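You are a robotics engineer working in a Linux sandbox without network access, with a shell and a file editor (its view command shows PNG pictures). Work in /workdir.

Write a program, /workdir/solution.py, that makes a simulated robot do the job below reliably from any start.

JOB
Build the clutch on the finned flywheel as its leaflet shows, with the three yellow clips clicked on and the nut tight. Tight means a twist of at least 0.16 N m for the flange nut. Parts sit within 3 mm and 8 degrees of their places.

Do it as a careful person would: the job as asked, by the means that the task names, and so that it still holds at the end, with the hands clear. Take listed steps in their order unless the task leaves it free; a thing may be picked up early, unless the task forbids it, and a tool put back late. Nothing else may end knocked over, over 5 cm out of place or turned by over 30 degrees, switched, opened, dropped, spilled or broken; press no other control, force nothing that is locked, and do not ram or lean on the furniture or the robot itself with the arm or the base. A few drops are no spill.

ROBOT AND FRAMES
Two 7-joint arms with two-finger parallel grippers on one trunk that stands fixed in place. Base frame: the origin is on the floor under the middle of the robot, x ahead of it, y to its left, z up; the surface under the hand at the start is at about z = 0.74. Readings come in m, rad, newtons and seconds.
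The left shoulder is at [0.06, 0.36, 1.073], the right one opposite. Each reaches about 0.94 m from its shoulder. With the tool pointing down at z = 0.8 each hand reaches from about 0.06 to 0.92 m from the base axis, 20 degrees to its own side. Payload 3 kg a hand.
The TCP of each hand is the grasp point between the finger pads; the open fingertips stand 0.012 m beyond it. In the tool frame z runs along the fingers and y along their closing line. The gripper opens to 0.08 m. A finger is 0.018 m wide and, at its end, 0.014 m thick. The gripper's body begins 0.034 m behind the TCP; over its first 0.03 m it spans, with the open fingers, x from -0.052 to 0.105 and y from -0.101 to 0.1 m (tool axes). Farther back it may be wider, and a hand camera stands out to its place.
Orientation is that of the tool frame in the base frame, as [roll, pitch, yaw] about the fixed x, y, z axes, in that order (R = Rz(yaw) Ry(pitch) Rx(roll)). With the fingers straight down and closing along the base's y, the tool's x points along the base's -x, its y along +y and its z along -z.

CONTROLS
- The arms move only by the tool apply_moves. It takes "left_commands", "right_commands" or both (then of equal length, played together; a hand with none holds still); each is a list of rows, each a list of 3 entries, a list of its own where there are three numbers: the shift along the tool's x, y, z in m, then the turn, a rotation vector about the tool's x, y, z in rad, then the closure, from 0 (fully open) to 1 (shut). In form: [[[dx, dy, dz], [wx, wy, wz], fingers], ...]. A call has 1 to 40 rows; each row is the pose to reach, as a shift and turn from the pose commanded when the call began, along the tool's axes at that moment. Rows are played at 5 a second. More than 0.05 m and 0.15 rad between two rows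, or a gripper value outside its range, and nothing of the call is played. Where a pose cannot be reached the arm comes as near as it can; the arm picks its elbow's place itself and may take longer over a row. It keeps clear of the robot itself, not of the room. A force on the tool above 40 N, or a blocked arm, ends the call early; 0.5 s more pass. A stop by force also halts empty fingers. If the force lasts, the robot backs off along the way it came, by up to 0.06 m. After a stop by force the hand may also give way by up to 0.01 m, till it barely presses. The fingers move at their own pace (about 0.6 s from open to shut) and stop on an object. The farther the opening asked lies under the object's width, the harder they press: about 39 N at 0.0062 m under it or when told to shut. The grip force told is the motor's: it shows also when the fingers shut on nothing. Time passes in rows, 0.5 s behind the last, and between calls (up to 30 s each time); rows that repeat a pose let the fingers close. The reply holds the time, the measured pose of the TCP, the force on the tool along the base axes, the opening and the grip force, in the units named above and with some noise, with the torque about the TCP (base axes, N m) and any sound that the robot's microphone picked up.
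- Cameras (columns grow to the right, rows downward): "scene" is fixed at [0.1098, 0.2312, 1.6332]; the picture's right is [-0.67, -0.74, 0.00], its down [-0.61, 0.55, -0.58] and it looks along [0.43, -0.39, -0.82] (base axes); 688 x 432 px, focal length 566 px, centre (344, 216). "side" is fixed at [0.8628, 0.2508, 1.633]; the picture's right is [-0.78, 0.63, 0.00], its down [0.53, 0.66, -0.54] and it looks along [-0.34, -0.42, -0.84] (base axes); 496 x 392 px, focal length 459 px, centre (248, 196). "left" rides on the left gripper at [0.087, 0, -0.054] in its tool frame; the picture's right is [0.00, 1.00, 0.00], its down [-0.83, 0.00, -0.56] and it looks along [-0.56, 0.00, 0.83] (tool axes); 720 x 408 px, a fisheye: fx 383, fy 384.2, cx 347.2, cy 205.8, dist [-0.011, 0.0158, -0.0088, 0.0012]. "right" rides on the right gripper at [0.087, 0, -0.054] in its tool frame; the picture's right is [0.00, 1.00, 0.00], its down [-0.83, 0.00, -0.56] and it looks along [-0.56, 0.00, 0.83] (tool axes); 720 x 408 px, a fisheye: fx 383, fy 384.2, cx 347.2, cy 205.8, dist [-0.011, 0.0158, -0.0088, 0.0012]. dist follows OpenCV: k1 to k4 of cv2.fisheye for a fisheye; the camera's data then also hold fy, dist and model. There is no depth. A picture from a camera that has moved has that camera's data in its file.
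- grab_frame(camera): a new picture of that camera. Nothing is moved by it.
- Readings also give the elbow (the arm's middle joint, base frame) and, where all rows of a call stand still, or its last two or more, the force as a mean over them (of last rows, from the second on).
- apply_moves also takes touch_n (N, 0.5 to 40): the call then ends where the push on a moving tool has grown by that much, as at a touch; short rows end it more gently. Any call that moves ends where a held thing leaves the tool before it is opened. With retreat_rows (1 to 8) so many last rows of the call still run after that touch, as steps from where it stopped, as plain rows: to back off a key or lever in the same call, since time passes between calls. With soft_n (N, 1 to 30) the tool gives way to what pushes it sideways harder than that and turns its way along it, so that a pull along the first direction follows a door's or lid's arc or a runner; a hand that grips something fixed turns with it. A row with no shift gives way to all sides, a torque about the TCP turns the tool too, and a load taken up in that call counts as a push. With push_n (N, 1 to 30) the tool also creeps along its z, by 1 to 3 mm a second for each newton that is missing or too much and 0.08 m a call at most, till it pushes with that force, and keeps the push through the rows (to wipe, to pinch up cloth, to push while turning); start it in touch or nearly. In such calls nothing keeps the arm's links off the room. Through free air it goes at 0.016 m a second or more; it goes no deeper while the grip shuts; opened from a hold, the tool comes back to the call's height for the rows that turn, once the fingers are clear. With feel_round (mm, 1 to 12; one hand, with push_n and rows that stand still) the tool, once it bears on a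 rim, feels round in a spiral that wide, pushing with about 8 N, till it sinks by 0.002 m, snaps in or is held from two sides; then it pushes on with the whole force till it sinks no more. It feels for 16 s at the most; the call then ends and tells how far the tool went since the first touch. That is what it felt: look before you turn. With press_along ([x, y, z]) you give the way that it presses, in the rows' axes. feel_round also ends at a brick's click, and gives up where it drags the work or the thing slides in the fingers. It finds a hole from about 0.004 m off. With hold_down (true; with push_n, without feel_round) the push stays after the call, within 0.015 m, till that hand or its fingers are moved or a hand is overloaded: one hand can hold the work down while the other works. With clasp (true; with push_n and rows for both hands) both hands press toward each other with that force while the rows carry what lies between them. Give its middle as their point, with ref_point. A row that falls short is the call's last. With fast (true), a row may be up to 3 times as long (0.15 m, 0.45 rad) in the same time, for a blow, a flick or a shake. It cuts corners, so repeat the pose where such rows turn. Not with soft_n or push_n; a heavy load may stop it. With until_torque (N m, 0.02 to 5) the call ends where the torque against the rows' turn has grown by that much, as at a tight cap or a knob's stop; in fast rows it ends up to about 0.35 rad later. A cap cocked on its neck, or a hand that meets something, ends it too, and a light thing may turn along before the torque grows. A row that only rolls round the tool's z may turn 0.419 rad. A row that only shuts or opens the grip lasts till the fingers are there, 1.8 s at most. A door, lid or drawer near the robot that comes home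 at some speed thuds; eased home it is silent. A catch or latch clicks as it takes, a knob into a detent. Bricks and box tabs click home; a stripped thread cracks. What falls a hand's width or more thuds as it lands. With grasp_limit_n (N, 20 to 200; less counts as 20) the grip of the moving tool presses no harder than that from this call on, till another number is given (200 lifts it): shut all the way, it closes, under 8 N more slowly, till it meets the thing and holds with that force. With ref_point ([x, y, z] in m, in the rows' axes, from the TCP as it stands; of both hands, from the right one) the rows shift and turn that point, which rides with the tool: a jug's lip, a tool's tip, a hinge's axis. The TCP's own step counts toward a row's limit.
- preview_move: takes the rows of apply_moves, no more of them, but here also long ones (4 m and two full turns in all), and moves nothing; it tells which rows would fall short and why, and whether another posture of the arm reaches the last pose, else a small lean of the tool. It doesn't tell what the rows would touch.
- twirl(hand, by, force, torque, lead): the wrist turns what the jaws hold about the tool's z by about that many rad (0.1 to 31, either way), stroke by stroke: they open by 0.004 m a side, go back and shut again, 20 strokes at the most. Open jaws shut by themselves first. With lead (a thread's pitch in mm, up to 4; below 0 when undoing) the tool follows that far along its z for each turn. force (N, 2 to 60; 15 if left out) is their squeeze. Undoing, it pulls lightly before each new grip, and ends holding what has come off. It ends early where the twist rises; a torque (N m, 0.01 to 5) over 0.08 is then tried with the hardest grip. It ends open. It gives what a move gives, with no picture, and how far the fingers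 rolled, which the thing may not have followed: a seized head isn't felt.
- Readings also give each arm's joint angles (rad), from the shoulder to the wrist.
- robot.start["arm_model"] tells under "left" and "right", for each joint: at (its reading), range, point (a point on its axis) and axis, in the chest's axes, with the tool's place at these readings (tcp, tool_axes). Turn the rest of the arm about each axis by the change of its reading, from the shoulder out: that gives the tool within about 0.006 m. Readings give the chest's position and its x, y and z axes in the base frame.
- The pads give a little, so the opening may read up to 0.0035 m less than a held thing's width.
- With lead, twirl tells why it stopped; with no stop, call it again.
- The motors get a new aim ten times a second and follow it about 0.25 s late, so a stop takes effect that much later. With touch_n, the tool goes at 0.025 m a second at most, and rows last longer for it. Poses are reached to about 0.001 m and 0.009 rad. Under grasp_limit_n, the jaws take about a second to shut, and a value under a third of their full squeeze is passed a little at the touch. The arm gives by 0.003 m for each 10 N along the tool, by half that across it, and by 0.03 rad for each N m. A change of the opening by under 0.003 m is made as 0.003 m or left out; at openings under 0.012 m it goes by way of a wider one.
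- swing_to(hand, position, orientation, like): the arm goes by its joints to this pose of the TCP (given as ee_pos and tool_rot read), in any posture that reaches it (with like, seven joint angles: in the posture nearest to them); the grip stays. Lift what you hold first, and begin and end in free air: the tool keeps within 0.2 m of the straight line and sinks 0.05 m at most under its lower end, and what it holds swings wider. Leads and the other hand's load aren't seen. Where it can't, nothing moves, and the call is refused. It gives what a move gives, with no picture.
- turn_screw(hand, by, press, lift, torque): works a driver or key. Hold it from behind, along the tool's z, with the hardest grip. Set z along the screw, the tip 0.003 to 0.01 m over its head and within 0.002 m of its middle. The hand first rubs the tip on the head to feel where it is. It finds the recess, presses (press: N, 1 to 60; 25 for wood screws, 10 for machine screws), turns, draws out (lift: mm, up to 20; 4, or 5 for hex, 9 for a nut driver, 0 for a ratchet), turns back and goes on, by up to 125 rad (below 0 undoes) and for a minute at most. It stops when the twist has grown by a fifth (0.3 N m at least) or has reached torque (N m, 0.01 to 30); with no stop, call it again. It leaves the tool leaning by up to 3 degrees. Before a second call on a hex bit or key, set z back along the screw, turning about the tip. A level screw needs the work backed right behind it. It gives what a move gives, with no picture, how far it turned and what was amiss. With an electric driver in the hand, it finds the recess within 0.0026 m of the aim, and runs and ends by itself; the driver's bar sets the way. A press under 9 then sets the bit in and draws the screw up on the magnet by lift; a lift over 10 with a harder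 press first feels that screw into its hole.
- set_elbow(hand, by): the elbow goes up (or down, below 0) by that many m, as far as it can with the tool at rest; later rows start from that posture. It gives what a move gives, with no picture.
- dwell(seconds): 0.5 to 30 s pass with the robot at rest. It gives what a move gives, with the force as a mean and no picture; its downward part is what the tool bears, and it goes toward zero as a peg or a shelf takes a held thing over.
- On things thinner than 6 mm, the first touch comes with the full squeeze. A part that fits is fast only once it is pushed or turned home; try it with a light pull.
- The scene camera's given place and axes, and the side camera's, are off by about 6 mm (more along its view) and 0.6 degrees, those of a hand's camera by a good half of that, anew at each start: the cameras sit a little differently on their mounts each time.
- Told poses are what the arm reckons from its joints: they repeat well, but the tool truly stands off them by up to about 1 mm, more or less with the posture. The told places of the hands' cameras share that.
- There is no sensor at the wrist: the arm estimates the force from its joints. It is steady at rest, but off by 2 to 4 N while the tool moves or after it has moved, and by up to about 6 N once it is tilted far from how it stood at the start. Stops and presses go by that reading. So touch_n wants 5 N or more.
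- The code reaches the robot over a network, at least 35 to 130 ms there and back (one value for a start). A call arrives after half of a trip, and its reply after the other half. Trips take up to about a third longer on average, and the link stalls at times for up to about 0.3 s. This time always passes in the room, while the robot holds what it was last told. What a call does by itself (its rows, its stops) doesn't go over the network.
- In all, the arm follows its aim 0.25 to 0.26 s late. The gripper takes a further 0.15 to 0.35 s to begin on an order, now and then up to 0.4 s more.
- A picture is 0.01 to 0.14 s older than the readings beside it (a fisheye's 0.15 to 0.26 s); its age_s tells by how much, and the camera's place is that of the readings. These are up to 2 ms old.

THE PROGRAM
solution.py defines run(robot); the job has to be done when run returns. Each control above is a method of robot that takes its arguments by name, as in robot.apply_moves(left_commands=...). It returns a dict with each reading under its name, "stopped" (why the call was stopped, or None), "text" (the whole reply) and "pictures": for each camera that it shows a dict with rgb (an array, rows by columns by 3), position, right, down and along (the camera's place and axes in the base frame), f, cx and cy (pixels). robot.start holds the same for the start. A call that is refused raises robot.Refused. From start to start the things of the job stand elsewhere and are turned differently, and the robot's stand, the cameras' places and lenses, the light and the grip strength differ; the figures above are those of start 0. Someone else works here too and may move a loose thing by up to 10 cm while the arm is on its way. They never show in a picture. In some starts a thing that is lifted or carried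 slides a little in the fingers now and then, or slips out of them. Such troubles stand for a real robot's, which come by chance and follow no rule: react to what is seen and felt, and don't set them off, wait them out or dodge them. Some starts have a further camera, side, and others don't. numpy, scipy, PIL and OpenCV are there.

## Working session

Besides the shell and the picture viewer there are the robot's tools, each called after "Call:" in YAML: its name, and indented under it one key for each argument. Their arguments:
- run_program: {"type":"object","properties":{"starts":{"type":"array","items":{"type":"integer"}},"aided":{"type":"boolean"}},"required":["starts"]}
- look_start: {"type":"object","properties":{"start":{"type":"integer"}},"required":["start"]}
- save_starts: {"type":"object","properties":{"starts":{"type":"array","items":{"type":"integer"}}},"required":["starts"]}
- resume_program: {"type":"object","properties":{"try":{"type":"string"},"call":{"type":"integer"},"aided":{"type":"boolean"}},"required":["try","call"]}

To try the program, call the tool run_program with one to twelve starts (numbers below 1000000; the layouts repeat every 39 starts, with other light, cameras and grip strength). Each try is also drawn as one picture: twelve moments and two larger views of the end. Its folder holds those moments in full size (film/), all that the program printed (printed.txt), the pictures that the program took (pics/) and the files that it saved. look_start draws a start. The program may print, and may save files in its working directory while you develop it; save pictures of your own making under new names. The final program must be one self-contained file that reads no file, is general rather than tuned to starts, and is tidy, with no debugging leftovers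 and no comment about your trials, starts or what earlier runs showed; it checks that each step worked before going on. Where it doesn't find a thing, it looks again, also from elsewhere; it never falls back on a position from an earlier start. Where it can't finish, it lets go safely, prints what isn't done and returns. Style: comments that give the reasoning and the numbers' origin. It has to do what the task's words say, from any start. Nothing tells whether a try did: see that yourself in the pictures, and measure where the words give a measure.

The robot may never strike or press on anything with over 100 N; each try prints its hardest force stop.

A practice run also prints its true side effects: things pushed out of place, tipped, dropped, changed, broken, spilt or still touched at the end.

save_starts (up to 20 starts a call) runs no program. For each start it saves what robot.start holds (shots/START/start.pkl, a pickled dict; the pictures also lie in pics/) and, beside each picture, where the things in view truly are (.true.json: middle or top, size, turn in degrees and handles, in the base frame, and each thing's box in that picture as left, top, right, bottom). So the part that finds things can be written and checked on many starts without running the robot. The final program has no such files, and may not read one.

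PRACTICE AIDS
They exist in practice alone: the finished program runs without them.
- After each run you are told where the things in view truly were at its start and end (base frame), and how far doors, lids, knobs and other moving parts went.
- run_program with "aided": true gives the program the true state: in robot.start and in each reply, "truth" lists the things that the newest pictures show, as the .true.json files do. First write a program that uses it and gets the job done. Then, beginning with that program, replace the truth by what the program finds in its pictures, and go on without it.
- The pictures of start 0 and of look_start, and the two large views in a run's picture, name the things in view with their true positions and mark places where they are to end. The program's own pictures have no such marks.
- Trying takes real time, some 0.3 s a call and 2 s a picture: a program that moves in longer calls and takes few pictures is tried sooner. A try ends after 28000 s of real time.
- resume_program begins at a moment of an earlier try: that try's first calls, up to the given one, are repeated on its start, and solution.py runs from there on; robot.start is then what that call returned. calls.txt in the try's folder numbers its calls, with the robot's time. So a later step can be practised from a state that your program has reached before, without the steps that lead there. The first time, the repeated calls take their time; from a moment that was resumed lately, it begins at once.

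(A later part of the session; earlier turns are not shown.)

```bash
cd /workdir && cat src/50_bench.py
```

```text
# ---------------------------------------------------------------------------
# What stands where
# ---------------------------------------------------------------------------

TABLE = 0.74            # about; measured more closely at the flywheel
CELL = 5 * MM           # of the map of heights
TALL = 0.45             # height given to a wall: above the wrist at any work pose
KIT = {DRUM: 1, BUSH: 1, SHOE: 3, NUT: 1, CLIP: 3, SHIM: 3}


class Part:
    """A shape and where it was last measured to be."""

    def __init__(self, shape, pose):
        self.shape, self.pose = shape, pose
        self.axis = UP          # where its axis pointed when a hand last let go of it

    @property
    def middle(self):
        return self.pose(self.shape.middle)

    @property
    def yaw(self):
        return self.pose.yaw if self.shape.period and not self.fallen else 0.0

    @property
    def fallen(self):
        return self.pose.tilt > UPRIGHT

    def rims(self):
        return np.vstack(corners(self.shape, self.pose))

    def hide_in(self, view):
        for points in corners(self.shape, self.pose):
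            view.cover(points)


def on_table(shape):
    """The doubt in the pose of a part whose height is known."""
    return spread(3, 0.1, 0, 0.05 * bool(shape.period))


def share_coloured(view, points, colour):
    """The share of these points that the picture shows in this colour; hidden ones count half."""
    pixels = view.project(points)
    return view.tinted(pixels, colour).sum() / ((len(points) + view.shows(pixels).sum()) / 2)


def coloured(view, shape, pose):
    """Whether the part's top shows its colour; glare or a neighbour may take half of it."""
    return share_coloured(view, pose(shape.skin), shape.colour) > 0.45


def believed(view, shape, pose, least, behind=None):
    """Whether the part is there. Glare can wash a colour out, so a very good match is believed without it."""
    return match([view], shape, pose, behind) > (least if coloured(view, shape, pose) else 0.85)


def find(views, shape, level):
    """The likeliest poses of a part in pictures from on high, best first."""
    seen = []
    for view in views:
        # From 0.3 m up, the picture is sharp enough within 0.24 m of this point.
        ahead = view.camera.pos + 0.13 * heading(bearing(view.camera.axes[:, 2]))
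        for score, pose in search(view, shape, np.append(ahead[:2], level), 0.24, max(MM, shape.radius / 30), 10):
            pose = fit([view], shape, pose, spread(2, turn=0.05), (3, 2, 2))
            # The leaflet shows the same parts, but not with wood round them. The drum may have the flywheel under it.
            around = arc(shape.radius / MM + (22 if shape is DRUM else 8), 0)[:, :3] + pose(shape.middle)
            if coloured(view, shape, pose) and share_coloured(view, around, WOOD) > 0.2:
                seen.append((score * match([view], shape, pose), pose))
    # A part scores 0.6 or more, a shim 0.5 and a laden flywheel 0.35; things that only look like them, less.
    poses, least = [], {SHIM: 0.38, DISC: 0.3}.get(shape, 0.52)
    for merit, pose in sorted(seen, key=lambda s: -s[0]):
        if merit > least and all(apart(pose(shape.middle), p(shape.middle)) > max(shape.radius, 0.014) for p in poses):
            poses.append(pose)
    return poses


def stand_clip(views, place):
    """The pose of a clip that stands here on one of its ends. Its outline is the same either way; the bore tells."""
    bore = moved(arc(4.1, CLIP_TOP), Pose(place))
    bore_up = np.mean([~np.isnan(view.misses(bore, 3)[0]) for view in views]) > 0.6
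    return Pose(place) @ CLIP_FLIPPED if bore_up else Pose(place)


def odd_spots(views, centre, half, cell, known):
    """Places where something of a part's size, but none of the known parts, hides the wood; nearest first."""
    offsets = np.arange(-half, half, cell)
    grid = centre + np.stack(np.meshgrid(offsets, offsets, 4 * MM), axis=-1)[:, :, 0]
    shown = wood = 0
    for view in views:
        pixels = view.project(grid)
        shown, wood = shown + view.shows(pixels), wood + view.wooden(pixels)
    odd = (shown > 1) & (wood == 0)
    for part in known:
        odd &= np.linalg.norm((grid - part.middle)[..., :2], axis=2) > part.shape.radius * (part.shape is not RACK)
    labels, count = ndimage.label(odd)
    patches = [grid[labels == i + 1] for i in range(count)]
    # A shim on its edge hides 25 square mm, the drum 5300.
    spots = [patch.mean(axis=0) - 4 * MM * UP for patch in patches if 15 < len(patch) * (cell / MM) ** 2 < 8000]
    return sorted(spots, key=lambda spot: apart(spot, centre))


def find_any_way(views, shape, spot):
    """The part as it lies at this spot, whichever way up, and how well it fits."""
    # Upright, leaning on something, on either side (a flange tips it to 1.85 rad) or on its head.
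    tilts = (0, 0.5, 1.0, 1.5) if shape is SHIM else (0, 0.6, 1.57, 1.85, np.pi, -1.57)
    poses = []
    for tilt in tilts:
        for yaw in np.arange(24 if shape.period or 0 < tilt < np.pi else 1) * TURN / 24:
            # The shoe is tilted about its length; for the other parts one axis is as good as another.
            part = Part(shape, Pose(axes=spin(yaw * UP) @ spin(tilt * heading(SHOE_TURN + np.pi / 2))))
            low, high = part.rims().min(axis=0), part.rims().max(axis=0)
            start = Pose(spot - (low + high * (1, 1, 0)) / (2, 2, 1), part.pose.axes)
            poses.append(fit(views, shape, start, spread(4, 1.5, 0.12, 0.15), (14, 9, 5, 3, 2)))
    pose = max(poses, key=lambda p: evidence(views, shape, p))
    inside = np.vstack([0.75 * rims + 0.25 * rims.mean(axis=0) for rims in corners(shape, pose)])
    # Wood in deep shade comes close to bronze.
    merit = match(views, shape, pose) * any(share_coloured(view, inside, shape.colour) > 0.4
                                            > share_coloured(view, inside, SHADED_WOOD) for view in views)
    foot = np.append(pose(shape.middle + shape.height / 2 * UP)[:2], spot[2])
    if shape is CLIP and abs(pose.axes[2, 2]) > 0.95:
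        pose = stand_clip(views, foot)
    elif pose.tilt < UPRIGHT and abs(pose.pos[2] - spot[2]) < 2 * MM:
        pose = Pose.flat(foot, pose.yaw * bool(shape.period)) @ Pose(-shape.middle)
    return Part(shape, pose), merit


def find_rack(views, near):
    """Wood on wood shows faintly, and one side of a rib passes for the other; so all places along it are tried."""
    starts = [fit(views, RACK, pose, on_table(RACK))
              for view in views for _, pose in search(view, RACK, near, 0.075, 0.7 * MM, 2)]
    poses = sorted((start @ Pose((x * MM, 0, 0)) for start in starts for x in range(-58, 59, 2)),
                   key=lambda p: -match(views, RACK, p))[:8]
    pose = likeliest(views, RACK, [fit(views, RACK, p, on_table(RACK)) for p in poses])
    if pose is None or match(views, RACK, pose) < 0.35:
        raise Trouble("the shims' rack is not to be seen")
    return Part(RACK, pose)


class Bench:
    """The table with the kit on it, and whatever else stands in the hands' way."""

    def __init__(self):
        self.level = TABLE
        self.flywheel, self.rack, self.loose = None, None, []
        self.seated = []                    # (shape, pose on the flywheel)
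        self.pending = None                 # the same for a part that is not yet known to be home
        self.spots = []                     # places where something unknown has come to lie
        self.first_spots = []               # those where something lay when the kit was still complete
        self.ghosts = []                    # (shape, place) where a closer look showed no such part
        self.top = None                     # the table top, less what stands on it and is not of the kit
        self.mishaps = []                   # (hand, position, yaw) of grips that failed
        self.fixtures = np.zeros((0, 3))    # points on the walls, the leaflet and other people's things
        self.bare = np.zeros((0, 3))        # points well inside the table top

    def parts(self):
        return [part for part in [self.flywheel, self.rack] + self.loose if part]

    def obstacles(self, *but):
        return np.vstack([self.fixtures] + [part.rims() for part in self.parts() if part not in but])

    def count_seated(self, shape):
        return sum(s is shape for s, _ in self.seated)

    def missing(self, shape):
        return self.count_seated(shape) + sum(part.shape is shape for part in self.loose) < KIT[shape]

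    def on_top(self, point):
        """Whether a point lies on the table top, as that was mapped with the kit complete."""
        return self.top is None or self.top.query(point[:2])[0] < 6 * MM

    def note(self, seated=None, pending=None):
        """Keep the flywheel's shape up to date with what is on it."""
        self.seated += [seated] * bool(seated)
        self.pending = pending
        self.flywheel.shape = assembly(self.seated, pending)

    def add(self, part):
        """Take in a part that was so far mapped as something unknown."""
        self.loose.append(part)
        # The map blurs a part by some 20 mm. What is far higher than any part stays, as it must be a wall.
        close = spatial.KDTree(part.rims()[:, :2]).query(self.fixtures[:, :2])[0] < 0.025
        self.fixtures = self.fixtures[~close | (self.fixtures[:, 2] > self.level + 0.07)]

    def racked(self, part):
        """Whether it is a shim that lies within the rack's outline."""
        if part.shape is not SHIM or not self.rack:
            return False
        return (abs(self.rack.pose.inverse()(part.middle)[:2]) < (0.062, 0.014)).all()

    def off_rib(self, point):
        """How far along the rack a point lies from the middle of the nearest rib, in mm."""
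        return min((self.rack.pose.inverse()(point)[0] / MM - rib for rib in RIBS), key=abs)

    def find_rest(self, views, shim):
        """How a shim lies: flat on the table, the rack or a rib, or leaning on a rib at 35 degrees."""
        poses = []
        for height, tilt in ((0, 0), (RACK_TOP, 0), (RIB_TOP, 0), (10.5, 0.6), (10.5, -0.6)):
            centre = np.append(shim.middle[:2], self.level + height * MM)
            for _, pose in search(views[0], SHIM, centre, 0.015, 0.4 * MM, 2):
                pose = Pose(pose.pos, spin(tilt * self.rack.pose.axes[:, 1]))
                poses.append(fit(views, SHIM, pose, spread(3, 0.5, 0.1 * bool(tilt))))
                poses[-1].pos[2] = centre[2]
        return max(poses, key=lambda p: match(views, SHIM, fit(views, SHIM, p, spread(1, 1))), default=shim.pose)

    def find_flywheel(self, views):
        """Its rim gives its place, and its pins or the parts on them its turn."""
        places = [pose.pos for pose in find(views, DISC, self.level) if self.on_top(pose.pos)][:2]
        if self.count_seated(BUSH):
            # The drum hides much of the flywheel, and is then the better mark.
            places += [pose.pos - DRUM_SEAT * MM * UP for pose in find(views, DRUM, self.level + DRUM_SEAT * MM)[:1]]
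        if not places:
            raise Trouble("the flywheel is not to be seen")

        def nearest(place):
            return sorted(views, key=lambda view: apart(view.tool.pos, place))[:3]

        place = max(places, key=lambda p: sum(match([view], DISC, fit([view], DISC, Pose(p), spread(1)))
                                              for view in nearest(p)))
        whole = assembly(self.seated, self.pending)
        return Part(whole, turn_to_match(nearest(place), whole, Pose(place)))

    def take_in(self, views):
        """Find all parts anew. Each is then left out of the pictures, lest a hole in it pass for a small part."""
        self.flywheel, self.loose = self.find_flywheel(views), []
        for view in views:
            self.flywheel.hide_in(view)
        for shape in filter(self.missing, KIT):
            # A shim lies up to 15 mm above the table; it is sought at a height in between.
            for pose in find(views, shape, self.level + 11 * MM * (shape is SHIM)):
                part = Part(shape, pose)
                ghost = any(s is shape and apart(place, part.middle) < 0.008 for s, place in self.ghosts)
                if self.missing(shape) and self.on_top(part.middle) and not ghost:
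                    self.loose.append(part)
                    for view in views:
                        part.hide_in(view)
        # This square holds all that a survey pictures.
        spots = odd_spots(views, np.array([0.65, -0.12, self.level]), 0.55, 2.5 * MM, self.parts())
        self.spots = [spot for spot in spots
                      if self.on_top(spot) and all(apart(spot, first) > 0.012 for first in self.first_spots)]
        self.map_out(views)

    def map_out(self, views):
        """Map the heights: a point in the air is free if some picture shows the table behind it."""
        grid = np.stack(np.meshgrid(np.arange(0.25, 1.15, CELL), np.arange(-0.8, 0.65, CELL), self.level,
                                    indexing="ij"), axis=-1)[:, :, 0]
        height = np.full(grid.shape[:2], TALL)
        for view in views:
            wood = abs(view.colour() - WOOD[0]) < WOOD[1]
            wood = cv2.erode(wood.astype(np.uint8) & view.clear, np.ones((3, 3), np.uint8))
            for rise in np.arange(0, 0.13, 0.01):
                free = view.sample(wood, view.project(grid + rise * UP), cv2.INTER_NEAREST) > 0
                height[free] = np.minimum(height[free], rise)
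        for part in self.parts():       # these are known more closely by their shapes
            height[np.linalg.norm((grid - part.middle)[..., :2], axis=2) < part.shape.radius + 0.02] = 0
        height[(height < 0.015) & (ndimage.grey_opening(height, 3) == 0)] = 0       # specks in the grain
        # The table top is the largest level patch. Where it ends to either side, a wall is assumed.
        patches = ndimage.label(ndimage.binary_opening(height == 0, np.ones((5, 5))))[0]
        top = patches == np.bincount(patches[patches > 0]).argmax()
        height[:, ~top.any(axis=0)] = TALL
        for j in np.flatnonzero(top.any(axis=0)):
            first, last = np.flatnonzero(top[:, j])[[0, -1]]
            # On the robot's side the table just ends. On the far side the leaflet leans back at 61 degrees.
            height[:first, j] = 0
            height[last:, j] = np.minimum(1.8 * (grid[last:, j, 0] - grid[last, j, 0]), TALL)
        # Only the tops and the steep faces are kept, as points 15 mm apart. Places to put things keep 50 mm from them.
        foot = ndimage.minimum_filter(height, 3)
        self.fixtures = np.vstack([(grid + (height - drop)[..., None] * UP)[(height - drop > foot) & (height > 0)]
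                                   for drop in np.arange(0, TALL, 0.015)])
        self.bare = grid[::2, ::2][ndimage.binary_erosion(top, iterations=10)[::2, ::2]]
        if self.top is None and not any(map(self.missing, KIT)):
            self.top, self.first_spots = spatial.KDTree(grid[top][:, :2]), self.spots
```

```bash
cd /workdir && cat src/60_plan.py
```

```text
# ---------------------------------------------------------------------------
# Choosing grips and places
# ---------------------------------------------------------------------------

ALL_ROUND = np.arange(24) * TURN / 24
# Leaning gains reach, or room at a wall. Beyond 0.3 rad the camera would meet the table.
LEANS = (0.0, 0.15, -0.15, 0.3, -0.3, -0.45, -0.6, -0.7, -0.8)
# With the fingertips 2 mm over the table, the camera stays 5 mm clear of it at the one and the body at the other.
LEAN_RANGE = (-0.82, 0.4)

# A shoe is held end to end, from its pivot boss to the far corner of its lining:
# only there do the fingers fit in between its neighbours on the flywheel.
SHOE_GRIP = (20.6, 17.05, 5.5)

# The places on the flywheel, in the leaflet's order. A clip that has clicked covers the top 5.8 mm of its pivot.
# The leaflet's view from above shows the drum's holes 30 degrees from the pivots. The nut bears on the bush.
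SEATS = {
    SHIM: [Pose(np.append(p, DISC_TOP) * MM) for p in PIVOTS],
    SHOE: [Pose.flat((DISC_TOP + SHIM_THICK) * MM * UP, a) for a in THIRDS],
    CLIP: [Pose(np.append(p, 33.8) * MM) for p in PIVOTS],
    BUSH: [Pose(COLLAR_TOP * MM * UP)],
    DRUM: [Pose.flat(DRUM_SEAT * MM * UP, TURN / 12)],
    NUT: [Pose((COLLAR_TOP + BUSH_TOP) * MM * UP)],
}


class Hold:
    """A way to hold a part, in its own frame and in mm.

    point    where the middle between the fingertips goes
    turns    the tool's yaws that it allows
    opening  of the jaws on their way down
    width    of the part between them
    feel     the fingertips first touch what the part lies on
    final    the part can go onto the flywheel when held so
    cost     what counts against it, on the scale of effort
    rights   the change of the tool's lean that would bring a fallen part upright
    """

    def __init__(self, point, turns, opening, width, feel=False, final=True, cost=0, rights=0.0):
        self.point, self.opening, self.width = np.array(point) * MM, opening * MM, width * MM
        self.turns, self.feel, self.final, self.cost, self.rights = turns, feel, final, cost, rights


def fallen_holds(bench, part):
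    """The jaws close along a level line across the part, so that a change of lean rolls it toward upright."""
    shape, axis = part.shape, part.pose.axes[:, 2]
    # Where each part is taken, and its width there.
    centre, width = {SHIM: ((0, 0, 0.8), 16.8), SHOE: (SHOE_GRIP, 51.5), CLIP: ((0, 0, 4.3), 13.7),
                     BUSH: ((0, 0, 10), 27.7), DRUM: ((0, 0, 33), 34), NUT: ((0, 0, 4), 26.9)}[shape]

    def point(centre):
        """The fingertips go 7 mm below it, so that it lies well between the pads, but stay off the table."""
        there = part.pose(np.array(centre) * MM)
        return (np.append(there[:2], max(there[2] - 7 * MM, bench.level + 1.5 * MM)) - part.pose.pos) / MM

    if shape is SHOE:
        yaws = bearing(part.pose.axes @ heading(SHOE_TURN + np.pi / 2)) + np.array([0.5, -0.5]) * np.pi
    else:
        yaws = ALL_ROUND if part.pose.tilt > 2.9 else bearing(axis) + np.array([0, np.pi])
    # A part on its head is always rolled away from the camera. The last quarter of the way it falls by itself.
    ways = [Hold(point(centre), [yaw], width + 10, width, final=False,
                 rights=0.72 * (wrap(np.arctan2(axis @ heading(yaw), axis[2]) + 0.25) - 0.25)) for yaw in yaws]
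    if abs(axis[2]) < 0.4:
        # Failing that, it is held by its faces and moved to where there is more room.
        length = shape.height / MM
        ways.append(Hold(point(shape.middle / MM + length / 2 * UP), bearing(axis) + np.array([0.5, -0.5]) * np.pi,
                         length + 14, length, final=False, cost=60))
    return ways


def rack_holds(bench, shim):
    """A shim that leans on a rib cannot go straight onto its pin; it is first laid flat on the table."""
    ends, off, flat = bench.rack.yaw + np.array([0, np.pi]), bench.off_rib(shim.middle), shim.pose.tilt < 0.1
    if flat and abs(off) < 7:
        # It overhangs its rib, so the fingertips can go below it if they close along the rack.
        return [Hold((0, 0, -2), ends + np.pi / 2, 24, 16.8), Hold((0, 0, 0), ends, 22, 16.8, feel=True, cost=2)]
    # Between the ribs the jaws close across the rack, 1.5 mm clear of the nearest rib.
    shift = np.sign(off) * max(15.5 - abs(off), 0) * heading(bench.rack.yaw)
    return [Hold(shift - 2 * (not flat) * UP, ends, 22, 16.8, feel=flat, final=flat)]


def holds(bench, part):
    """The heights keep the gripper's body, 46 mm above the fingertips, off the stud once a part is seated."""
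    if part is bench.flywheel:
        # It is held by its shaft, or by the stud once the bush covers that.
        if bench.count_seated(BUSH):
            return [Hold((0, 0, 63), ALL_ROUND, 24, 8)]
        return [Hold((0, 0, 44), ALL_ROUND, 26, 11.8)]
    if bench.racked(part):
        return rack_holds(bench, part)
    if part.fallen:
        return fallen_holds(bench, part)
    return {
        SHIM: [Hold((0, 0, 0), ALL_ROUND, 24, 16.8, feel=True)],
        SHOE: [Hold(SHOE_GRIP, SHOE_TURN + np.array([0, np.pi]), 60, 51.5),
               Hold(26.4 * heading(0.8) + 4 * UP, 0.8 + np.array([1, -1]) * np.pi / 2, 34, 21.8, final=False)],
        CLIP: [Hold((0, 0, 2.5), ALL_ROUND, 24, 13.7)],
        BUSH: [Hold((0, 0, 18), ALL_ROUND, 36, 21.5)],
        # The drum would swivel between the pads when pushed; fingertips on its web keep it level.
        DRUM: [Hold((0, 0, DRUM_WEB), ALL_ROUND, 44, 34, feel=True)],
        NUT: [Hold((0, 0, 5), np.pi / 2 + np.arange(6) * TURN / 6, 34, 19)],
    }[part.shape]


def effort(hand, obstacles, pos, yaw, lean, opening):
    """How ill a pose suits the hand; without end if it is out of reach or leaves under 3 mm of room.

    Hardly any room counts 3, as does the steepest lean, and a stretched arm 0.75. The wrist's turn only breaks ties.
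    """
    stretch = hand.stretch(pos, yaw, lean)
    if stretch > REACH:
        return np.inf
    room = hand.room(obstacles, tool_pose(pos, yaw, lean), opening)
    if room < 3 * MM:
        return np.inf
    return (3 * (1 - room / 0.03) ** 2 + 4 * abs(lean) + 30 * max(stretch - 0.67, 0)
            + 0.1 * abs(yaw - bearing(pos - hand.shoulder)))


class Grip:
    """A hold as one hand takes it."""

    def __init__(self, hand, hold, turn, lean, aside):
        self.hand, self.hold, self.turn, self.lean = hand, hold, turn, lean
        self.aside = aside              # how far from the middle of the pads the part is taken
        self.last_lean = np.clip(lean + hold.rights, *LEAN_RANGE)      # the lean at which it is put down

    def stance(self, part):
        """Position, yaw and lean of the tool."""
        tips = Pose.flat(part.pose.pos, part.yaw)(self.hold.point)
        yaw = self.hand.wound(part.yaw + self.turn, tips)
        # A leaning finger takes the part 4 mm from its low corner, which stays at the hold's height.
        # A part that is to be rolled is taken nearer the middle, as the other corner will be the low one.
        inset = (8 if self.hold.rights else 4) * MM
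        pad = ((9 * MM - inset) * np.sign(self.lean) + self.aside, 0, TIP)
        return tips + inset * abs(np.sin(self.lean)) * UP - tool_axes(yaw, self.lean) @ pad, yaw, self.lean


def grips(bench, part, hands, leans, without=None):
    """All grips that are possible where the part lies, as (effort, grip), best first."""
    racked = bench.racked(part)
    obstacles = bench.obstacles(part, without, bench.rack if racked else None)
    # A part that is narrower than a finger and touches something else can only be taken by the pads' edge.
    asides = (0, 5.5 * MM, -5.5 * MM) if part.shape in (SHIM, CLIP) and not racked else (0,)
    if part.fallen and not racked and len(leans) > 1:
        leans = (*leans, LEAN_RANGE[1])
    tries = [Grip(hand, hold, turn, lean, aside) for hand in hands for hold in holds(bench, part)
             for turn in hold.turns for lean in leans for aside in (asides[:1] if lean else asides)]
    rated = []
    for grip in tries:
        pos, yaw, lean = grip.stance(part)
        # A grip like one that has failed is tried again only if the others are much worse.
        failed = sum(hand is grip.hand and apart(pos, p) < 0.02 and abs(yaw - y) < 0.6 for hand, p, y in bench.mishaps)
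        cost = grip.hold.cost + 2 * failed + 2.5 * bool(grip.aside)
        if grip.hold.rights:        # above all it should roll the part as far as is wanted
            cost += 25 * abs(lean + grip.hold.rights - grip.last_lean) + 5 * abs(grip.last_lean)
        rated.append((cost + effort(grip.hand, obstacles, pos, yaw, lean, grip.hold.opening), grip))
    return sorted((pair for pair in rated if pair[0] < np.inf), key=lambda pair: pair[0])


def viewpoints(bench, hand, place):
    """Up to three stances from which the hand's camera sees a place, each from another side.

    Each lean has its own distance, which keeps the place near the middle of the picture.
    """
    tries = [(place + 0.11 * UP - back * heading(yaw), hand.wound(yaw, place), lean)
             for yaw in ALL_ROUND for back, lean in ((0, 0.0), (-0.03, -0.3), (0.07, 0.3))]
    rated = [(effort(hand, bench.fixtures, *stance, WIDE), stance) for stance in tries]
    stances = []
    for cost, stance in sorted(rated, key=lambda pair: pair[0]):
        if cost < np.inf and all(abs(wrap(stance[1] - other[1])) > 1.2 for other in stances):
            stances.append(stance)
    return sorted(stances[:3], key=lambda stance: stance[1])


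def in_the_way(bench, part, hands):
    """The neighbour that keeps the hands from a part, if there is one."""
    if not grips(bench, part, hands, LEANS):
        for other in sorted([bench.flywheel] + bench.loose, key=lambda p: apart(p.middle, part.middle))[1:4]:
            if grips(bench, part, hands, LEANS, other):
                return other


def seat_yaw(bench, shape, seat, grip):
    """The best yaw of the tool over a seat, as (effort, yaw)."""
    hand, target = grip.hand, bench.flywheel.pose @ seat
    ahead = bearing(target.pos - hand.shoulder)
    if shape is SHOE:
        # With the camera outside the ring of pins, the shaft hides nothing.
        tries = [(0.3 * (grip.turn == SHOE_TURN), target.yaw + grip.turn)]
    elif shape in (SHIM, CLIP):
        inward = bearing(bench.flywheel.middle - target.pos)
        tries = [(abs(off), inward + off) for off in (0, 0.3, -0.3, 0.6, -0.6)]
    elif shape is DRUM:
        tries = [(0, ahead + wrap(target.yaw + grip.turn - ahead, DRUM.period))]
    elif shape is NUT:
        tries = [(0, hand.mid_yaw(target.pos) + STROKE / 2)]        # wound back for its first stroke
    else:
        tries = [(0, ahead)]
    tries = [(cost, hand.wound(yaw, target.pos)) for cost, yaw in tries]
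    return min((cost if hand.stretch(target.pos + 0.045 * UP, yaw) < np.inf else np.inf, yaw) for cost, yaw in tries)


def free_seats(bench, shape):
    taken = [seat(shape.middle) for other, seat in bench.seated if other is shape]
    return [seat for seat in SEATS[shape] if all(apart(seat(shape.middle), place) > 0.01 for place in taken)]


def straight_on(bench, part, hand):
    """The best (grip, seat) with which this hand takes the part right onto the flywheel, or None."""
    free = free_seats(bench, part.shape)
    plans = [(cost + seat_yaw(bench, part.shape, seat, grip)[0], grip, seat)
             for cost, grip in grips(bench, part, [hand], [0.0]) if grip.hold.final for seat in free]
    best = min(plans, key=lambda plan: plan[0], default=[np.inf])
    return best[1:] if best[0] < np.inf else None


def low_way(bench, hand, pos, yaw, lean):
    """Stances that take the hand's load to above pos, 10 mm over what is in the way; None if there is no room.

    The way leads round the flywheel. A part that slips then falls a short way, and beside the work.
    """
    load, shape = hand.load, hand.load.part.shape
    track = np.linspace(hand.pos, pos, 400) * (1, 1, 0)
    if load.part is not bench.flywheel:
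        off = track - bench.flywheel.middle * (1, 1, 0)
        radii = np.linalg.norm(off, axis=1)
        track += off * np.maximum(min(radii[0], radii[-1], beside_flywheel(shape)) / radii - 1, 0)[:, None]
    lengths = np.append(0, np.cumsum(np.linalg.norm(np.diff(track, axis=0), axis=1)))
    shares = hand.shares(lengths[-1], yaw, lean, 0.02)
    points = np.array([np.interp(shares * lengths[-1], lengths, column) for column in track.T]).T
    stances = list(zip(points, hand.yaw + shares * (yaw - hand.yaw), hand.lean + shares * (lean - hand.lean)))
    obstacles = bench.obstacles(load.part)
    # The hand keeps 8 mm of room, or what it has at the ends of the way. Above 0.2 m a swing does as well.
    enough = min([8 * MM] + [hand.room(bench.fixtures, tool, hand.opening) - MM
                             for tool in (hand.pose, tool_pose(pos, yaw, lean))])
    for point, *attitude in stances:
        axes = tool_axes(*attitude)
        centre = point + axes @ load.held(shape.middle)
        below = np.linalg.norm((obstacles - centre)[:, :2], axis=1) < shape.radius + 0.015
        point[2] = obstacles[below, 2].max(initial=bench.level) + 0.01 + load.hang(attitude[1])
        while hand.room(obstacles, Pose(point, axes), hand.opening) < enough and point[2] < bench.level + 0.2:
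            point[2] += 5 * MM
        if point[2] >= bench.level + 0.2 or hand.stretch(point, *attitude) > REACH + 5 * MM or enough < 2 * MM:
            return None
    # Each row also clears what its neighbours have to. There is no dip on the way, and no climb of over 15 mm a row.
    heights = ndimage.maximum_filter1d(points[:, 2], 3)
    heights = np.minimum(np.maximum.accumulate(heights), np.maximum.accumulate(heights[::-1])[::-1])
    heights[[0, -1]] = np.maximum(heights[[0, -1]], (hand.pos[2], pos[2]))
    rows = np.arange(len(heights))
    points[:, 2] = (heights - 0.015 * abs(rows - rows[:, None])).max(axis=1)
    return stances if hand.can_follow(hand.joints, [tool_pose(*stance) for stance in stances]) else None


def beside_flywheel(shape):
    """The distance from the flywheel's middle at which a part would fall 10 mm clear of it."""
    return DISC.radius + shape.radius + 0.01


def can_work(bench, hand, place):
    """Whether the hand can stand upright over any pin, turned any way, with the flywheel at this place."""
    pos = place + 0.042 * UP        # the TCP is lowest when it seats a shoe
    return (hand.stretch(pos, hand.mid_yaw(pos)) < REACH - 0.035
            and all(hand.room(bench.fixtures, tool_pose(pos - RING * MM * heading(yaw), yaw), WIDE) > 8 * MM
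                    for yaw in ALL_ROUND[::2]))


def free_places(bench, part, near):
    """Places on the bare table for this part, those with room all round and near the given point first."""
    others = bench.obstacles(part)
    room = spatial.KDTree(others[:, :2]).query(bench.bare[:, :2])[0] - part.shape.radius
    # Room for the open fingers, or for the camera beside a fallen part that may have to be rolled once more.
    # The flywheel is held from above.
    ample = 0.025 if part is bench.flywheel else 0.13 if part.fallen else 0.045
    cost = np.linalg.norm((bench.bare - near)[:, :2], axis=1) + 8 * np.maximum(ample - room, 0)
    return [np.append(bench.bare[i, :2], bench.level) for i in np.argsort(cost) if room[i] > 0.012]
```

```bash
cd /workdir && cat src/30_vision.py
```

```text
# ---------------------------------------------------------------------------
# Pictures
# ---------------------------------------------------------------------------

TIP = 12 * MM           # the fingertips stand this far beyond the TCP
WIDE = 80 * MM
UPRIGHT = 0.25          # a part that is tilted by more has fallen over, or leans on something


def box(xs, ys, zs):
    """The corners, in m, of a box that is given in mm."""
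    return np.array([(x, y, z) for x in xs for y in ys for z in zs], float) * MM


def camera_pose(picture):
    axes = np.array([picture["right"], picture["down"], picture["along"]]).T
    return Pose(picture["position"], Rotation.from_matrix(axes).as_matrix())


class View:
    """One picture of a hand's fisheye camera."""

    def __init__(self, hand, picture):
        self.hand, self.tool, self.opening = hand, hand.pose, hand.opening
        self.focal = np.array([picture["f"], picture.get("fy", picture["f"])])
        self.centre = np.array([picture["cx"], picture["cy"]])
        self.dist = np.append(np.asarray(picture["dist"])[::-1], 1.0)
        # In logarithms an edge is as strong in shade as in light; the 12 grey
        # levels that are added keep the grain of black areas from counting.
        smooth = cv2.GaussianBlur(picture["rgb"].astype(np.float32), (0, 0), 0.7)
        self.image = np.log(smooth + 12)
        tone = np.log(cv2.GaussianBlur(smooth, (0, 0), 0.7) + 3)
        self.chroma = tone[..., :2] - tone[..., 1:]     # red over green, and green over blue
        # Pixels that may be measured: all but the border and the fingers, whose pads and roots are boxes in mm.
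        self.clear = np.zeros(smooth.shape[:2], np.uint8)
        self.clear[3:-3, 3:-3] = 1
        half = self.opening / 2 / MM
        for s in (1, -1):
            pad = box((-9, 9), (s * half, s * (half + 14)), (-7, 11))
            root = box((-11, 11), (s * (half + 14), s * (half + 27)), (-27,))
            self.cover(self.tool(pad))
            self.cover(self.tool(np.vstack([box((-9, 9), (s * (half + 6), s * (half + 15)), (-6,)), root])))

    @property
    def camera(self):
        return self.tool @ self.hand.mount

    def project(self, points):
        """Pixels of points in the base frame, by OpenCV's fisheye model."""
        q = self.camera.inverse()(points)
        r = np.hypot(q[..., 0], q[..., 1]) + 1e-12
        angle = np.arctan2(r, q[..., 2])
        return q[..., :2] * (angle * np.polyval(self.dist, angle ** 2) / r)[..., None] * self.focal + self.centre

    def cover(self, points):
        """Leave out of all measurements what lies behind these points, with 2 pixels for the blur."""
        hull = cv2.convexHull(np.round(self.project(points)).astype(np.int32))
        cv2.fillConvexPoly(self.clear, hull, 0)
        cv2.polylines(self.clear, [hull], True, 0, 5)

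    @staticmethod
    def sample(image, pixels, smooth=cv2.INTER_LINEAR):
        grid = np.atleast_2d(pixels[..., 0]), np.atleast_2d(pixels[..., 1])
        values = cv2.remap(image, *(g.astype(np.float32) for g in grid), smooth)
        return values.reshape(pixels.shape[:-1] + image.shape[2:])

    def shows(self, pixels):
        return self.sample(self.clear, pixels, cv2.INTER_NEAREST) > 0

    def colour(self, pixels=None):
        """The chroma at these pixels, or at all, as one complex number.

        A camera's cast adds the same to every chroma, so it is taken out by comparing with the table's.
        """
        chroma = self.chroma if pixels is None else self.sample(self.chroma, pixels)
        return 1 + (chroma @ (1, 1j) - self.hand.wood) / WOOD_CHROMA

    def tinted(self, pixels, colour):
        """Whether the pixels are of this colour. Shade deepens a strong one, which does not count against it."""
        (tint, leeway), seen = colour, self.colour(pixels)
        if abs(tint) > 1.5:
            seen /= np.maximum(abs(seen / tint), 1)
        return self.shows(pixels) & (abs(seen - tint) < leeway)

    def wooden(self, pixels):
        return self.tinted(pixels, WOOD) | self.tinted(pixels, SHADED_WOOD)

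    def misses(self, edges, reach):
        """Look across each edge for its image, up to reach pixels either way.

        Returns how far off it lies (NaN where there is none), and by how many
        pixels a shift of the point along the base axes would close that gap.
        """
        points = edges[:, :3]
        pixels = self.project(points)
        slope = np.stack([self.project(points + 1e-5 * e) - pixels for e in np.eye(3)], axis=2) / 1e-5
        along = np.einsum("nij,nj->ni", slope, edges[:, 3:])
        along /= np.linalg.norm(along, axis=1, keepdims=True) + 1e-9
        across = along[:, ::-1] * (1, -1)
        steps = np.arange(-reach - 1, reach + 1.1, 0.5)
        track = pixels[:, None] + steps[:, None] * across[:, None]
        # Three tracks side by side calm the grain.
        profile = sum(self.sample(self.image, track + s * along[:, None], cv2.INTER_CUBIC) for s in (-1, 0, 1)) / 3
        grey = np.exp(profile)
        change = np.linalg.norm(grey[:, 2:] - grey[:, :-2], axis=2) / grey.mean(axis=(1, 2))[:, None]
        before, here, after = change[:, :-2], change[:, 1:-1], change[:, 2:]
        steps = steps[2:-2]
        # Of several edges take a strong and near one; 0.05 is twice the grain.
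        merit = np.where((here >= before) & (here > after) & (here > 0.05),
                         np.minimum(here, 0.3) * np.exp(-(steps / reach) ** 2), 0)
        best = np.arange(len(points)), merit.argmax(axis=1)
        # A parabola through the peak places it to a fraction of a pixel.
        bend = before[best] - 2 * here[best] + after[best]
        gap = steps[best[1]] + 0.25 * (before[best] - after[best]) / np.minimum(bend, -1e-9)
        return np.where(merit[best] > 0, gap, np.nan), np.einsum("ni,nij->nj", across, slope)


def corners(shape, pose):
    """For each cylinder of a part, the points round its two rims."""
    rim = np.array([heading(a) for a in np.arange(24) * TURN / 24])
    return [pose(np.vstack([rim * radius + (x, y, z) for z in (low, high)]))
            for x, y, radius, low, high in shape.solids]


def visible_edges(view, shape, pose, behind=None, every=False):
    """The part's edges that this picture can show, in the base frame.

    behind is another (shape, pose) that may hide some of them.
    """
    eye = pose.inverse()(view.camera.pos)
    edges = shape.edges(eye, every or pose.tilt > UPRIGHT)
    edges = moved(edges[~hidden(edges[:, :3], eye, shape.solids)], pose)
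    if behind:
        back = behind[1].inverse()
        edges = edges[~hidden(back(edges[:, :3]), back(view.camera.pos), behind[0].solids)]
    return edges[view.shows(view.project(edges[:, :3]))] if len(edges) else edges


def solve(rows, gaps, prior, reach):
    """Least squares in which stray edges count little; unknowns are in units of their spread."""
    step = np.zeros(len(prior))
    for scale in (reach, reach / 2, max(reach / 4, 0.5), max(reach / 4, 0.5)):
        # Neighbouring points of an edge err alike, so each counts as good to 1 px.
        weight = 1 / (1 + ((gaps - rows @ step) / scale) ** 2)
        step = np.linalg.solve(rows.T @ (rows * weight[:, None]) + np.eye(len(prior)),
                               rows.T @ (gaps * weight) - prior)
    return step


def spread(shift, height=0.0, tilt=0.0, turn=0.0):
    """How far a pose may be off, in mm and rad, as a matrix in the base axes."""
    return np.diag([shift * MM, shift * MM, height * MM, tilt, tilt, turn])


def hits(views, shape, pose, behind=None, every=False):
    """For each point on the part's edges, whether the pictures show it within a pixel of its place."""
    return np.concatenate([[]] + [abs(view.misses(edges, 2)[0]) < 1 for view in views
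                                  if len(edges := visible_edges(view, shape, pose, behind, every))])


def match(views, shape, pose, behind=None):
    """The share of the edges that are where they should be; it takes 15 points for a full score."""
    found = hits(views, shape, pose, behind)
    return found.sum() / max(len(found), 15)


def likeliest(views, shape, poses, behind=None):
    return max(poses, key=lambda pose: match(views, shape, pose, behind), default=None)


def evidence(views, shape, pose):
    """Edges found less edges missed. Of two attitudes with one outline, it favours that which explains the holes."""
    return np.sum(2 * hits(views, shape, pose, every=True) - 1)


def fit(views, shape, pose, doubt, reaches=(5, 3, 2, 2), behind=None):
    """Move a part's pose, within the doubt (see spread), till its edges lie on those pictured.

    reaches says for each round how many pixels away an edge is still looked for.
    """
    total = np.zeros(6)
    for reach in reaches:
        rows, gaps = [np.zeros((0, 6))], [np.zeros(0)]
        for view in views:
            edges = visible_edges(view, shape, pose, behind)
            if len(edges):
                gap, pull = view.misses(edges, reach)
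                found = ~np.isnan(gap)
                rows.append(np.c_[pull, np.cross(edges[:, :3] - pose.pos, pull)][found] @ doubt)
                gaps.append(gap[found])
        step = solve(np.vstack(rows), np.concatenate(gaps), total, reach)
        total += step
        pose = pose.nudged(doubt @ step)
    return pose


def refit(view, shape, pose, doubt, way):
    """Fit a part that is probably still at this pose, but may have moved by some mm along this way.

    Another place has to match clearly better, since one edge of a part may pass for the next.
    """
    poses = [fit([view], shape, Pose(pose.pos + slide * MM * way, pose.axes), doubt) for slide in (0, -3, 3, -6, 6)]
    return max(poses, key=lambda p: match([view], shape, p) + 0.12 * (p is poses[0]))


def search(view, shape, centre, half, step, most=8):
    """Level poses of a part within half of centre, as (score, pose), best first.

    The picture is redrawn as seen from above at the height of the part's top
    face, where that face has the same outline wherever it lies. Edges are
    compared by direction alone, as glare can make a dark part a bright one.
    """
    size = fft.next_fast_len(int(2 * (half + shape.radius) / step) + 4)
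    offsets = (np.arange(size) - size // 2) * step
    x, y = np.meshgrid(centre[0] + offsets, centre[1] + offsets, indexing="ij")
    pixels = view.project(np.stack([x, y, np.full_like(x, centre[2] + shape.face[0, 2])], axis=-1))
    above = cv2.GaussianBlur(view.sample(view.image, pixels), (0, 0), 0.8)
    slope = cv2.Sobel(above, -1, 0, 1, scale=1 / 8) + 1j * cv2.Sobel(above, -1, 1, 0, scale=1 / 8)
    field = (slope ** 2).sum(axis=2)      # squaring makes opposite directions equal
    # Any edge well above the grain, 0.04, counts alike.
    field *= ndimage.binary_erosion(view.shows(pixels), iterations=2) / (abs(field) + 0.04 ** 2)
    spectrum = fft.fft2(field.astype(np.complex64))
    # From one turn to the next, the part's rim moves by 2.5 steps, which the blur bridges.
    turns = max(1, int(shape.period * shape.radius / (2.5 * step)))
    best, best_yaw = np.zeros((size, size)), np.zeros((size, size))
    for yaw in np.arange(turns) * shape.period / turns:
        edges = moved(shape.face - np.r_[shape.middle, 0, 0, 0], Pose.flat((0, 0, 0), yaw))
        pattern = np.zeros((size, size), np.complex64)
        np.add.at(pattern, tuple(np.round(edges[:, :2].T / step).astype(int)), -(edges[:, 3] + 1j * edges[:, 4]) ** 2)
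        score = fft.ifft2(spectrum * fft.fft2(pattern).conj()).real / len(edges)
        best_yaw[score > best] = yaw
        best = np.maximum(best, score)
    best[np.maximum(abs(x - centre[0]), abs(y - centre[1])) > half] = 0
    # The score is about the share of the outline that shows; a quarter makes a place worth a fit.
    peaks = np.argwhere((best > 0.25) & (best == ndimage.maximum_filter(best, int(shape.radius / step) | 1)))
    peaks = sorted(map(tuple, peaks), key=lambda p: -best[p])[:most]
    return [(best[p], Pose.flat((x[p], y[p], centre[2]), best_yaw[p]) @ Pose(-shape.middle)) for p in peaks]


def turn_to_match(views, shape, pose):
    """Try a round part's turn in steps of 2 degrees, for its pins or holes."""
    return likeliest(views, shape, [Pose.flat(pose.pos, yaw) for yaw in np.arange(0, shape.period, np.radians(2))])


def pad_edges(view):
    """Straight edges of the black finger pads: a target fixed to the tool (mm, as pictured).

    They run so that the pad lies on the same side of each.
    """
    half, edges = view.opening / 2 / MM, []
    for s in (1, -1):
        ends = [[(9, s * (half + 2), 9.4), (9, s * (half + 9.5), 9.4)],
                [(9, s * (half + 9.15), 9), (9, s * (half + 9.15), -5)],
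                [(-9, s * (half + 8), -5.45), (-9, s * (half + 1), -5.45)]]
        edges += [line(*pair[::s], count=7) for pair in ends]
    return moved(np.vstack(edges), view.tool)


def find_pads(hand, view):
    """First correction of a camera's place: of all shifts up to 13 mm, the one that fits the pads.

    That is four times its usual error. A shift scores by how much darker it is just inside the edges than outside.
    """
    edges = pad_edges(view)
    along = view.project(edges[:, :3] + 1e-4 * edges[:, 3:]) - view.project(edges[:, :3])
    inward = along[:, ::-1] * (-1, 1) / np.linalg.norm(along, axis=1, keepdims=True)
    steps = np.arange(-13, 13.1, 0.5) * MM
    shifts = np.stack(np.meshgrid(steps, steps, steps[::2]), axis=-1).reshape(-1, 3)
    grey, scores = view.image.mean(axis=2), []
    for some in np.array_split(shifts, 16):
        pixels = view.project(edges[:, :3] - (some @ view.camera.axes.T)[:, None])
        darker = view.sample(grey, pixels - 2 * inward) - view.sample(grey, pixels + 2 * inward)
        scores.append((np.clip(darker, -0.2, 0.4) * (pixels[..., 1] < len(grey) - 3)).sum(axis=1))
    hand.mount = hand.mount @ Pose(shifts[np.concatenate(scores).argmax()])
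    calibrate(hand, [view], reaches=(3, 2, 2))


def calibrate(hand, views, shape=None, pose=None, reaches=(6, 4, 3, 2, 2)):
    """Correct the place of a hand's camera on its mount.

    The finger pads fix it near the TCP. A part that was pictured from several
    sides also fixes its aim; that part's pose is found along with it.
    """
    # The unknowns are the mount, the part's pose and a shift for each picture. The mount is off by some 3 mm
    # and 0.35 degrees; told poses, by 0.2 mm between nearby postures.
    scale = np.r_[[3 * MM] * 3, [0.006] * 3, np.diag(spread(10, 3, 0, 0.1)), [0.2 * MM] * 3 * len(views)]
    total = np.zeros(len(scale))
    total[:6] = np.r_[hand.mount.pos - hand.told_mount.pos,
                      Rotation.from_matrix(hand.mount.axes @ hand.told_mount.axes.T).as_rotvec()] / scale[:6]
    for reach in reaches:
        rows, gaps = [], []
        for i, view in enumerate(views):
            own = slice(12 + 3 * i, 15 + 3 * i)
            targets = [(pad_edges(view), None)]
            if shape:
                here = Pose(pose.pos + (total * scale)[own], pose.axes)
                targets.append((visible_edges(view, shape, here), here))
            for edges, here in targets:
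                if not len(edges):
                    continue
                gap, pull = view.misses(edges, reach)
                row = np.zeros((len(gap), len(scale)))
                row[:, :3] = -pull @ view.tool.axes
                row[:, 3:6] = -np.cross(edges[:, :3] - view.camera.pos, pull) @ view.tool.axes
                if here:
                    row[:, 6:12] = np.c_[pull, np.cross(edges[:, :3] - here.pos, pull)]
                    row[:, own] = pull
                rows.append(row[~np.isnan(gap)] * scale)
                gaps.append(gap[~np.isnan(gap)])
        step = solve(np.vstack(rows), np.concatenate(gaps), total, reach)
        total += step
        hand.mount = hand.mount.nudged((step * scale)[:6])
        if shape:
            pose = pose.nudged((step * scale)[6:12])
    return pose
```

```bash
cd /workdir && cat dev/replay.py dev/offline.py tmp/z.py | head -120; grep -n "WOOD\|^NUT\|^DISC\|FIN" src/20_shapes.py; grep "look ->" runs/048_start113/log.txt | awk '$1>750 && $1<795' | cut -c1-60 | head -20
```

```text
exec(open('/workdir/dev/load.py').read())
SH={s.name:s for s in (FLYWHEEL,SHIM,SHOE,CLIP,BUSH,DRUM,NUT,RACK)}
_P=lambda p: Pose(p[0],np.array(p[1]))
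def run_views(run,pics):
    """views with the state the program had when it took them"""
    rows={d['pic']:d for d in map(json.loads,open(run+'/views.jsonl'))}
    pngs=[p for p in sorted(glob.glob(run+'/pics/*.png'),key=lambda p:int(os.path.basename(p).split('_')[0])) if not os.path.basename(p).startswith('000_')]
    out=[]
    for n in (pics if pics is not None else rows):
        d=rows[n]; h=FakeHand(d); h.mount=_P(d['mount']); h.pose=_P(d['pose']); h.wood=d['wood'] and complex(*d['wood'])
        v=View(h,read_pic(pngs[n-1])); v.d=d; v.name=str(n)
        v.seated=[(SH[s],_P(p)) for s,p in d['seated']]; v.fw=d['fw'] and _P(d['fw']); v.loose=[Part(SH[s],_P(p)) for s,p in d['loose']]
        v.load=d['load'] and (SH[d['load'][0]],v.tool@_P(d['load'][1])); v.rack=d['rack'] and Part(RACK,_P(d['rack'])); out.append(v)
    return out
exec(open('/workdir/dev/replay.py').read())
class _R:
    Refused=RuntimeError
    def __init__(s): s.start=pickle.load(open('/workdir/shots/0/start.pkl','rb'))
def job_at(run,pic):
    v=run_views('runs/'+run,[pic])[0]; d=v.d; job=Job(_R()); b=job.bench
    b.level=d['level']; b.seated=v.seated; b.flywheel=Part(assembly(b.seated),v.fw); b.loose=v.loose; b.rack=v.rack
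    z=np.load('runs/%s/map.npz'%run); b.fixtures,b.bare=z['fixtures'],z['bare']; job.worker=job.hands[d['side']=='right']
    return job,v
def pic_at(run,call):
    return min(d['pic'] for d in map(json.loads,open('runs/%s/views.jsonl'%run)) if d['call']>=call)
# z.py half scale cols run:pic ... : crops round the flywheel with the assembly's edges
exec(open('/workdir/dev/replay.py').read())
half,sc,cols=map(int,sys.argv[1:4]); ims=[]
for a in sys.argv[4:]:
    r,p=a.split(':'); v=run_views('runs/'+r,[int(p)])[0]
    ims.append(dev_draw(v,[],v.fw((0,0,0.045)),half,sc,a[4:]))
dev_sheet('tmp/v.png',ims,cols)
9:DISC_TOP = 20.0         # this and the following: heights above the flywheel's underside
18:WOOD_CHROMA = 0.25 + 0.28j
19:WOOD = (1.05, 0.33)
20:SHADED_WOOD = (1.48 + 0.15j, 0.27)
135:DISC = Shape("flywheel", [arc(50, 19.8)], disc_sides,
203:NUT_TOP = 14.0
204:NUT_FACE = [polygon([11.0 * heading((k + 0.5) * TURN / 6) for k in range(6)], NUT_TOP), arc(4.2, NUT_TOP)]
205:NUT = Shape(
 756   936    look -> pic 182 yaw -0.00 lean -0.00
 759   939    look -> pic 183 yaw -0.00 lean -0.00
 762   941    look -> pic 184 yaw -0.00 lean -0.00
 765   944    look -> pic 185 yaw -0.00 lean -0.00
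 770   952    look -> pic 186 yaw 0.00 lean 0.00
 773   954    look -> pic 187 yaw 0.00 lean -0.00
 776   957    look -> pic 188 yaw 0.00 lean -0.00
 779   960    look -> pic 189 yaw 0.00 lean -0.00
 782   963    look -> pic 190 yaw 0.00 lean 0.00
 785   967    look -> pic 191 yaw 0.00 lean 0.00
 788   970    look -> pic 192 yaw 0.00 lean 0.00
 791   972    look -> pic 193 yaw 0.00 lean 0.00
```

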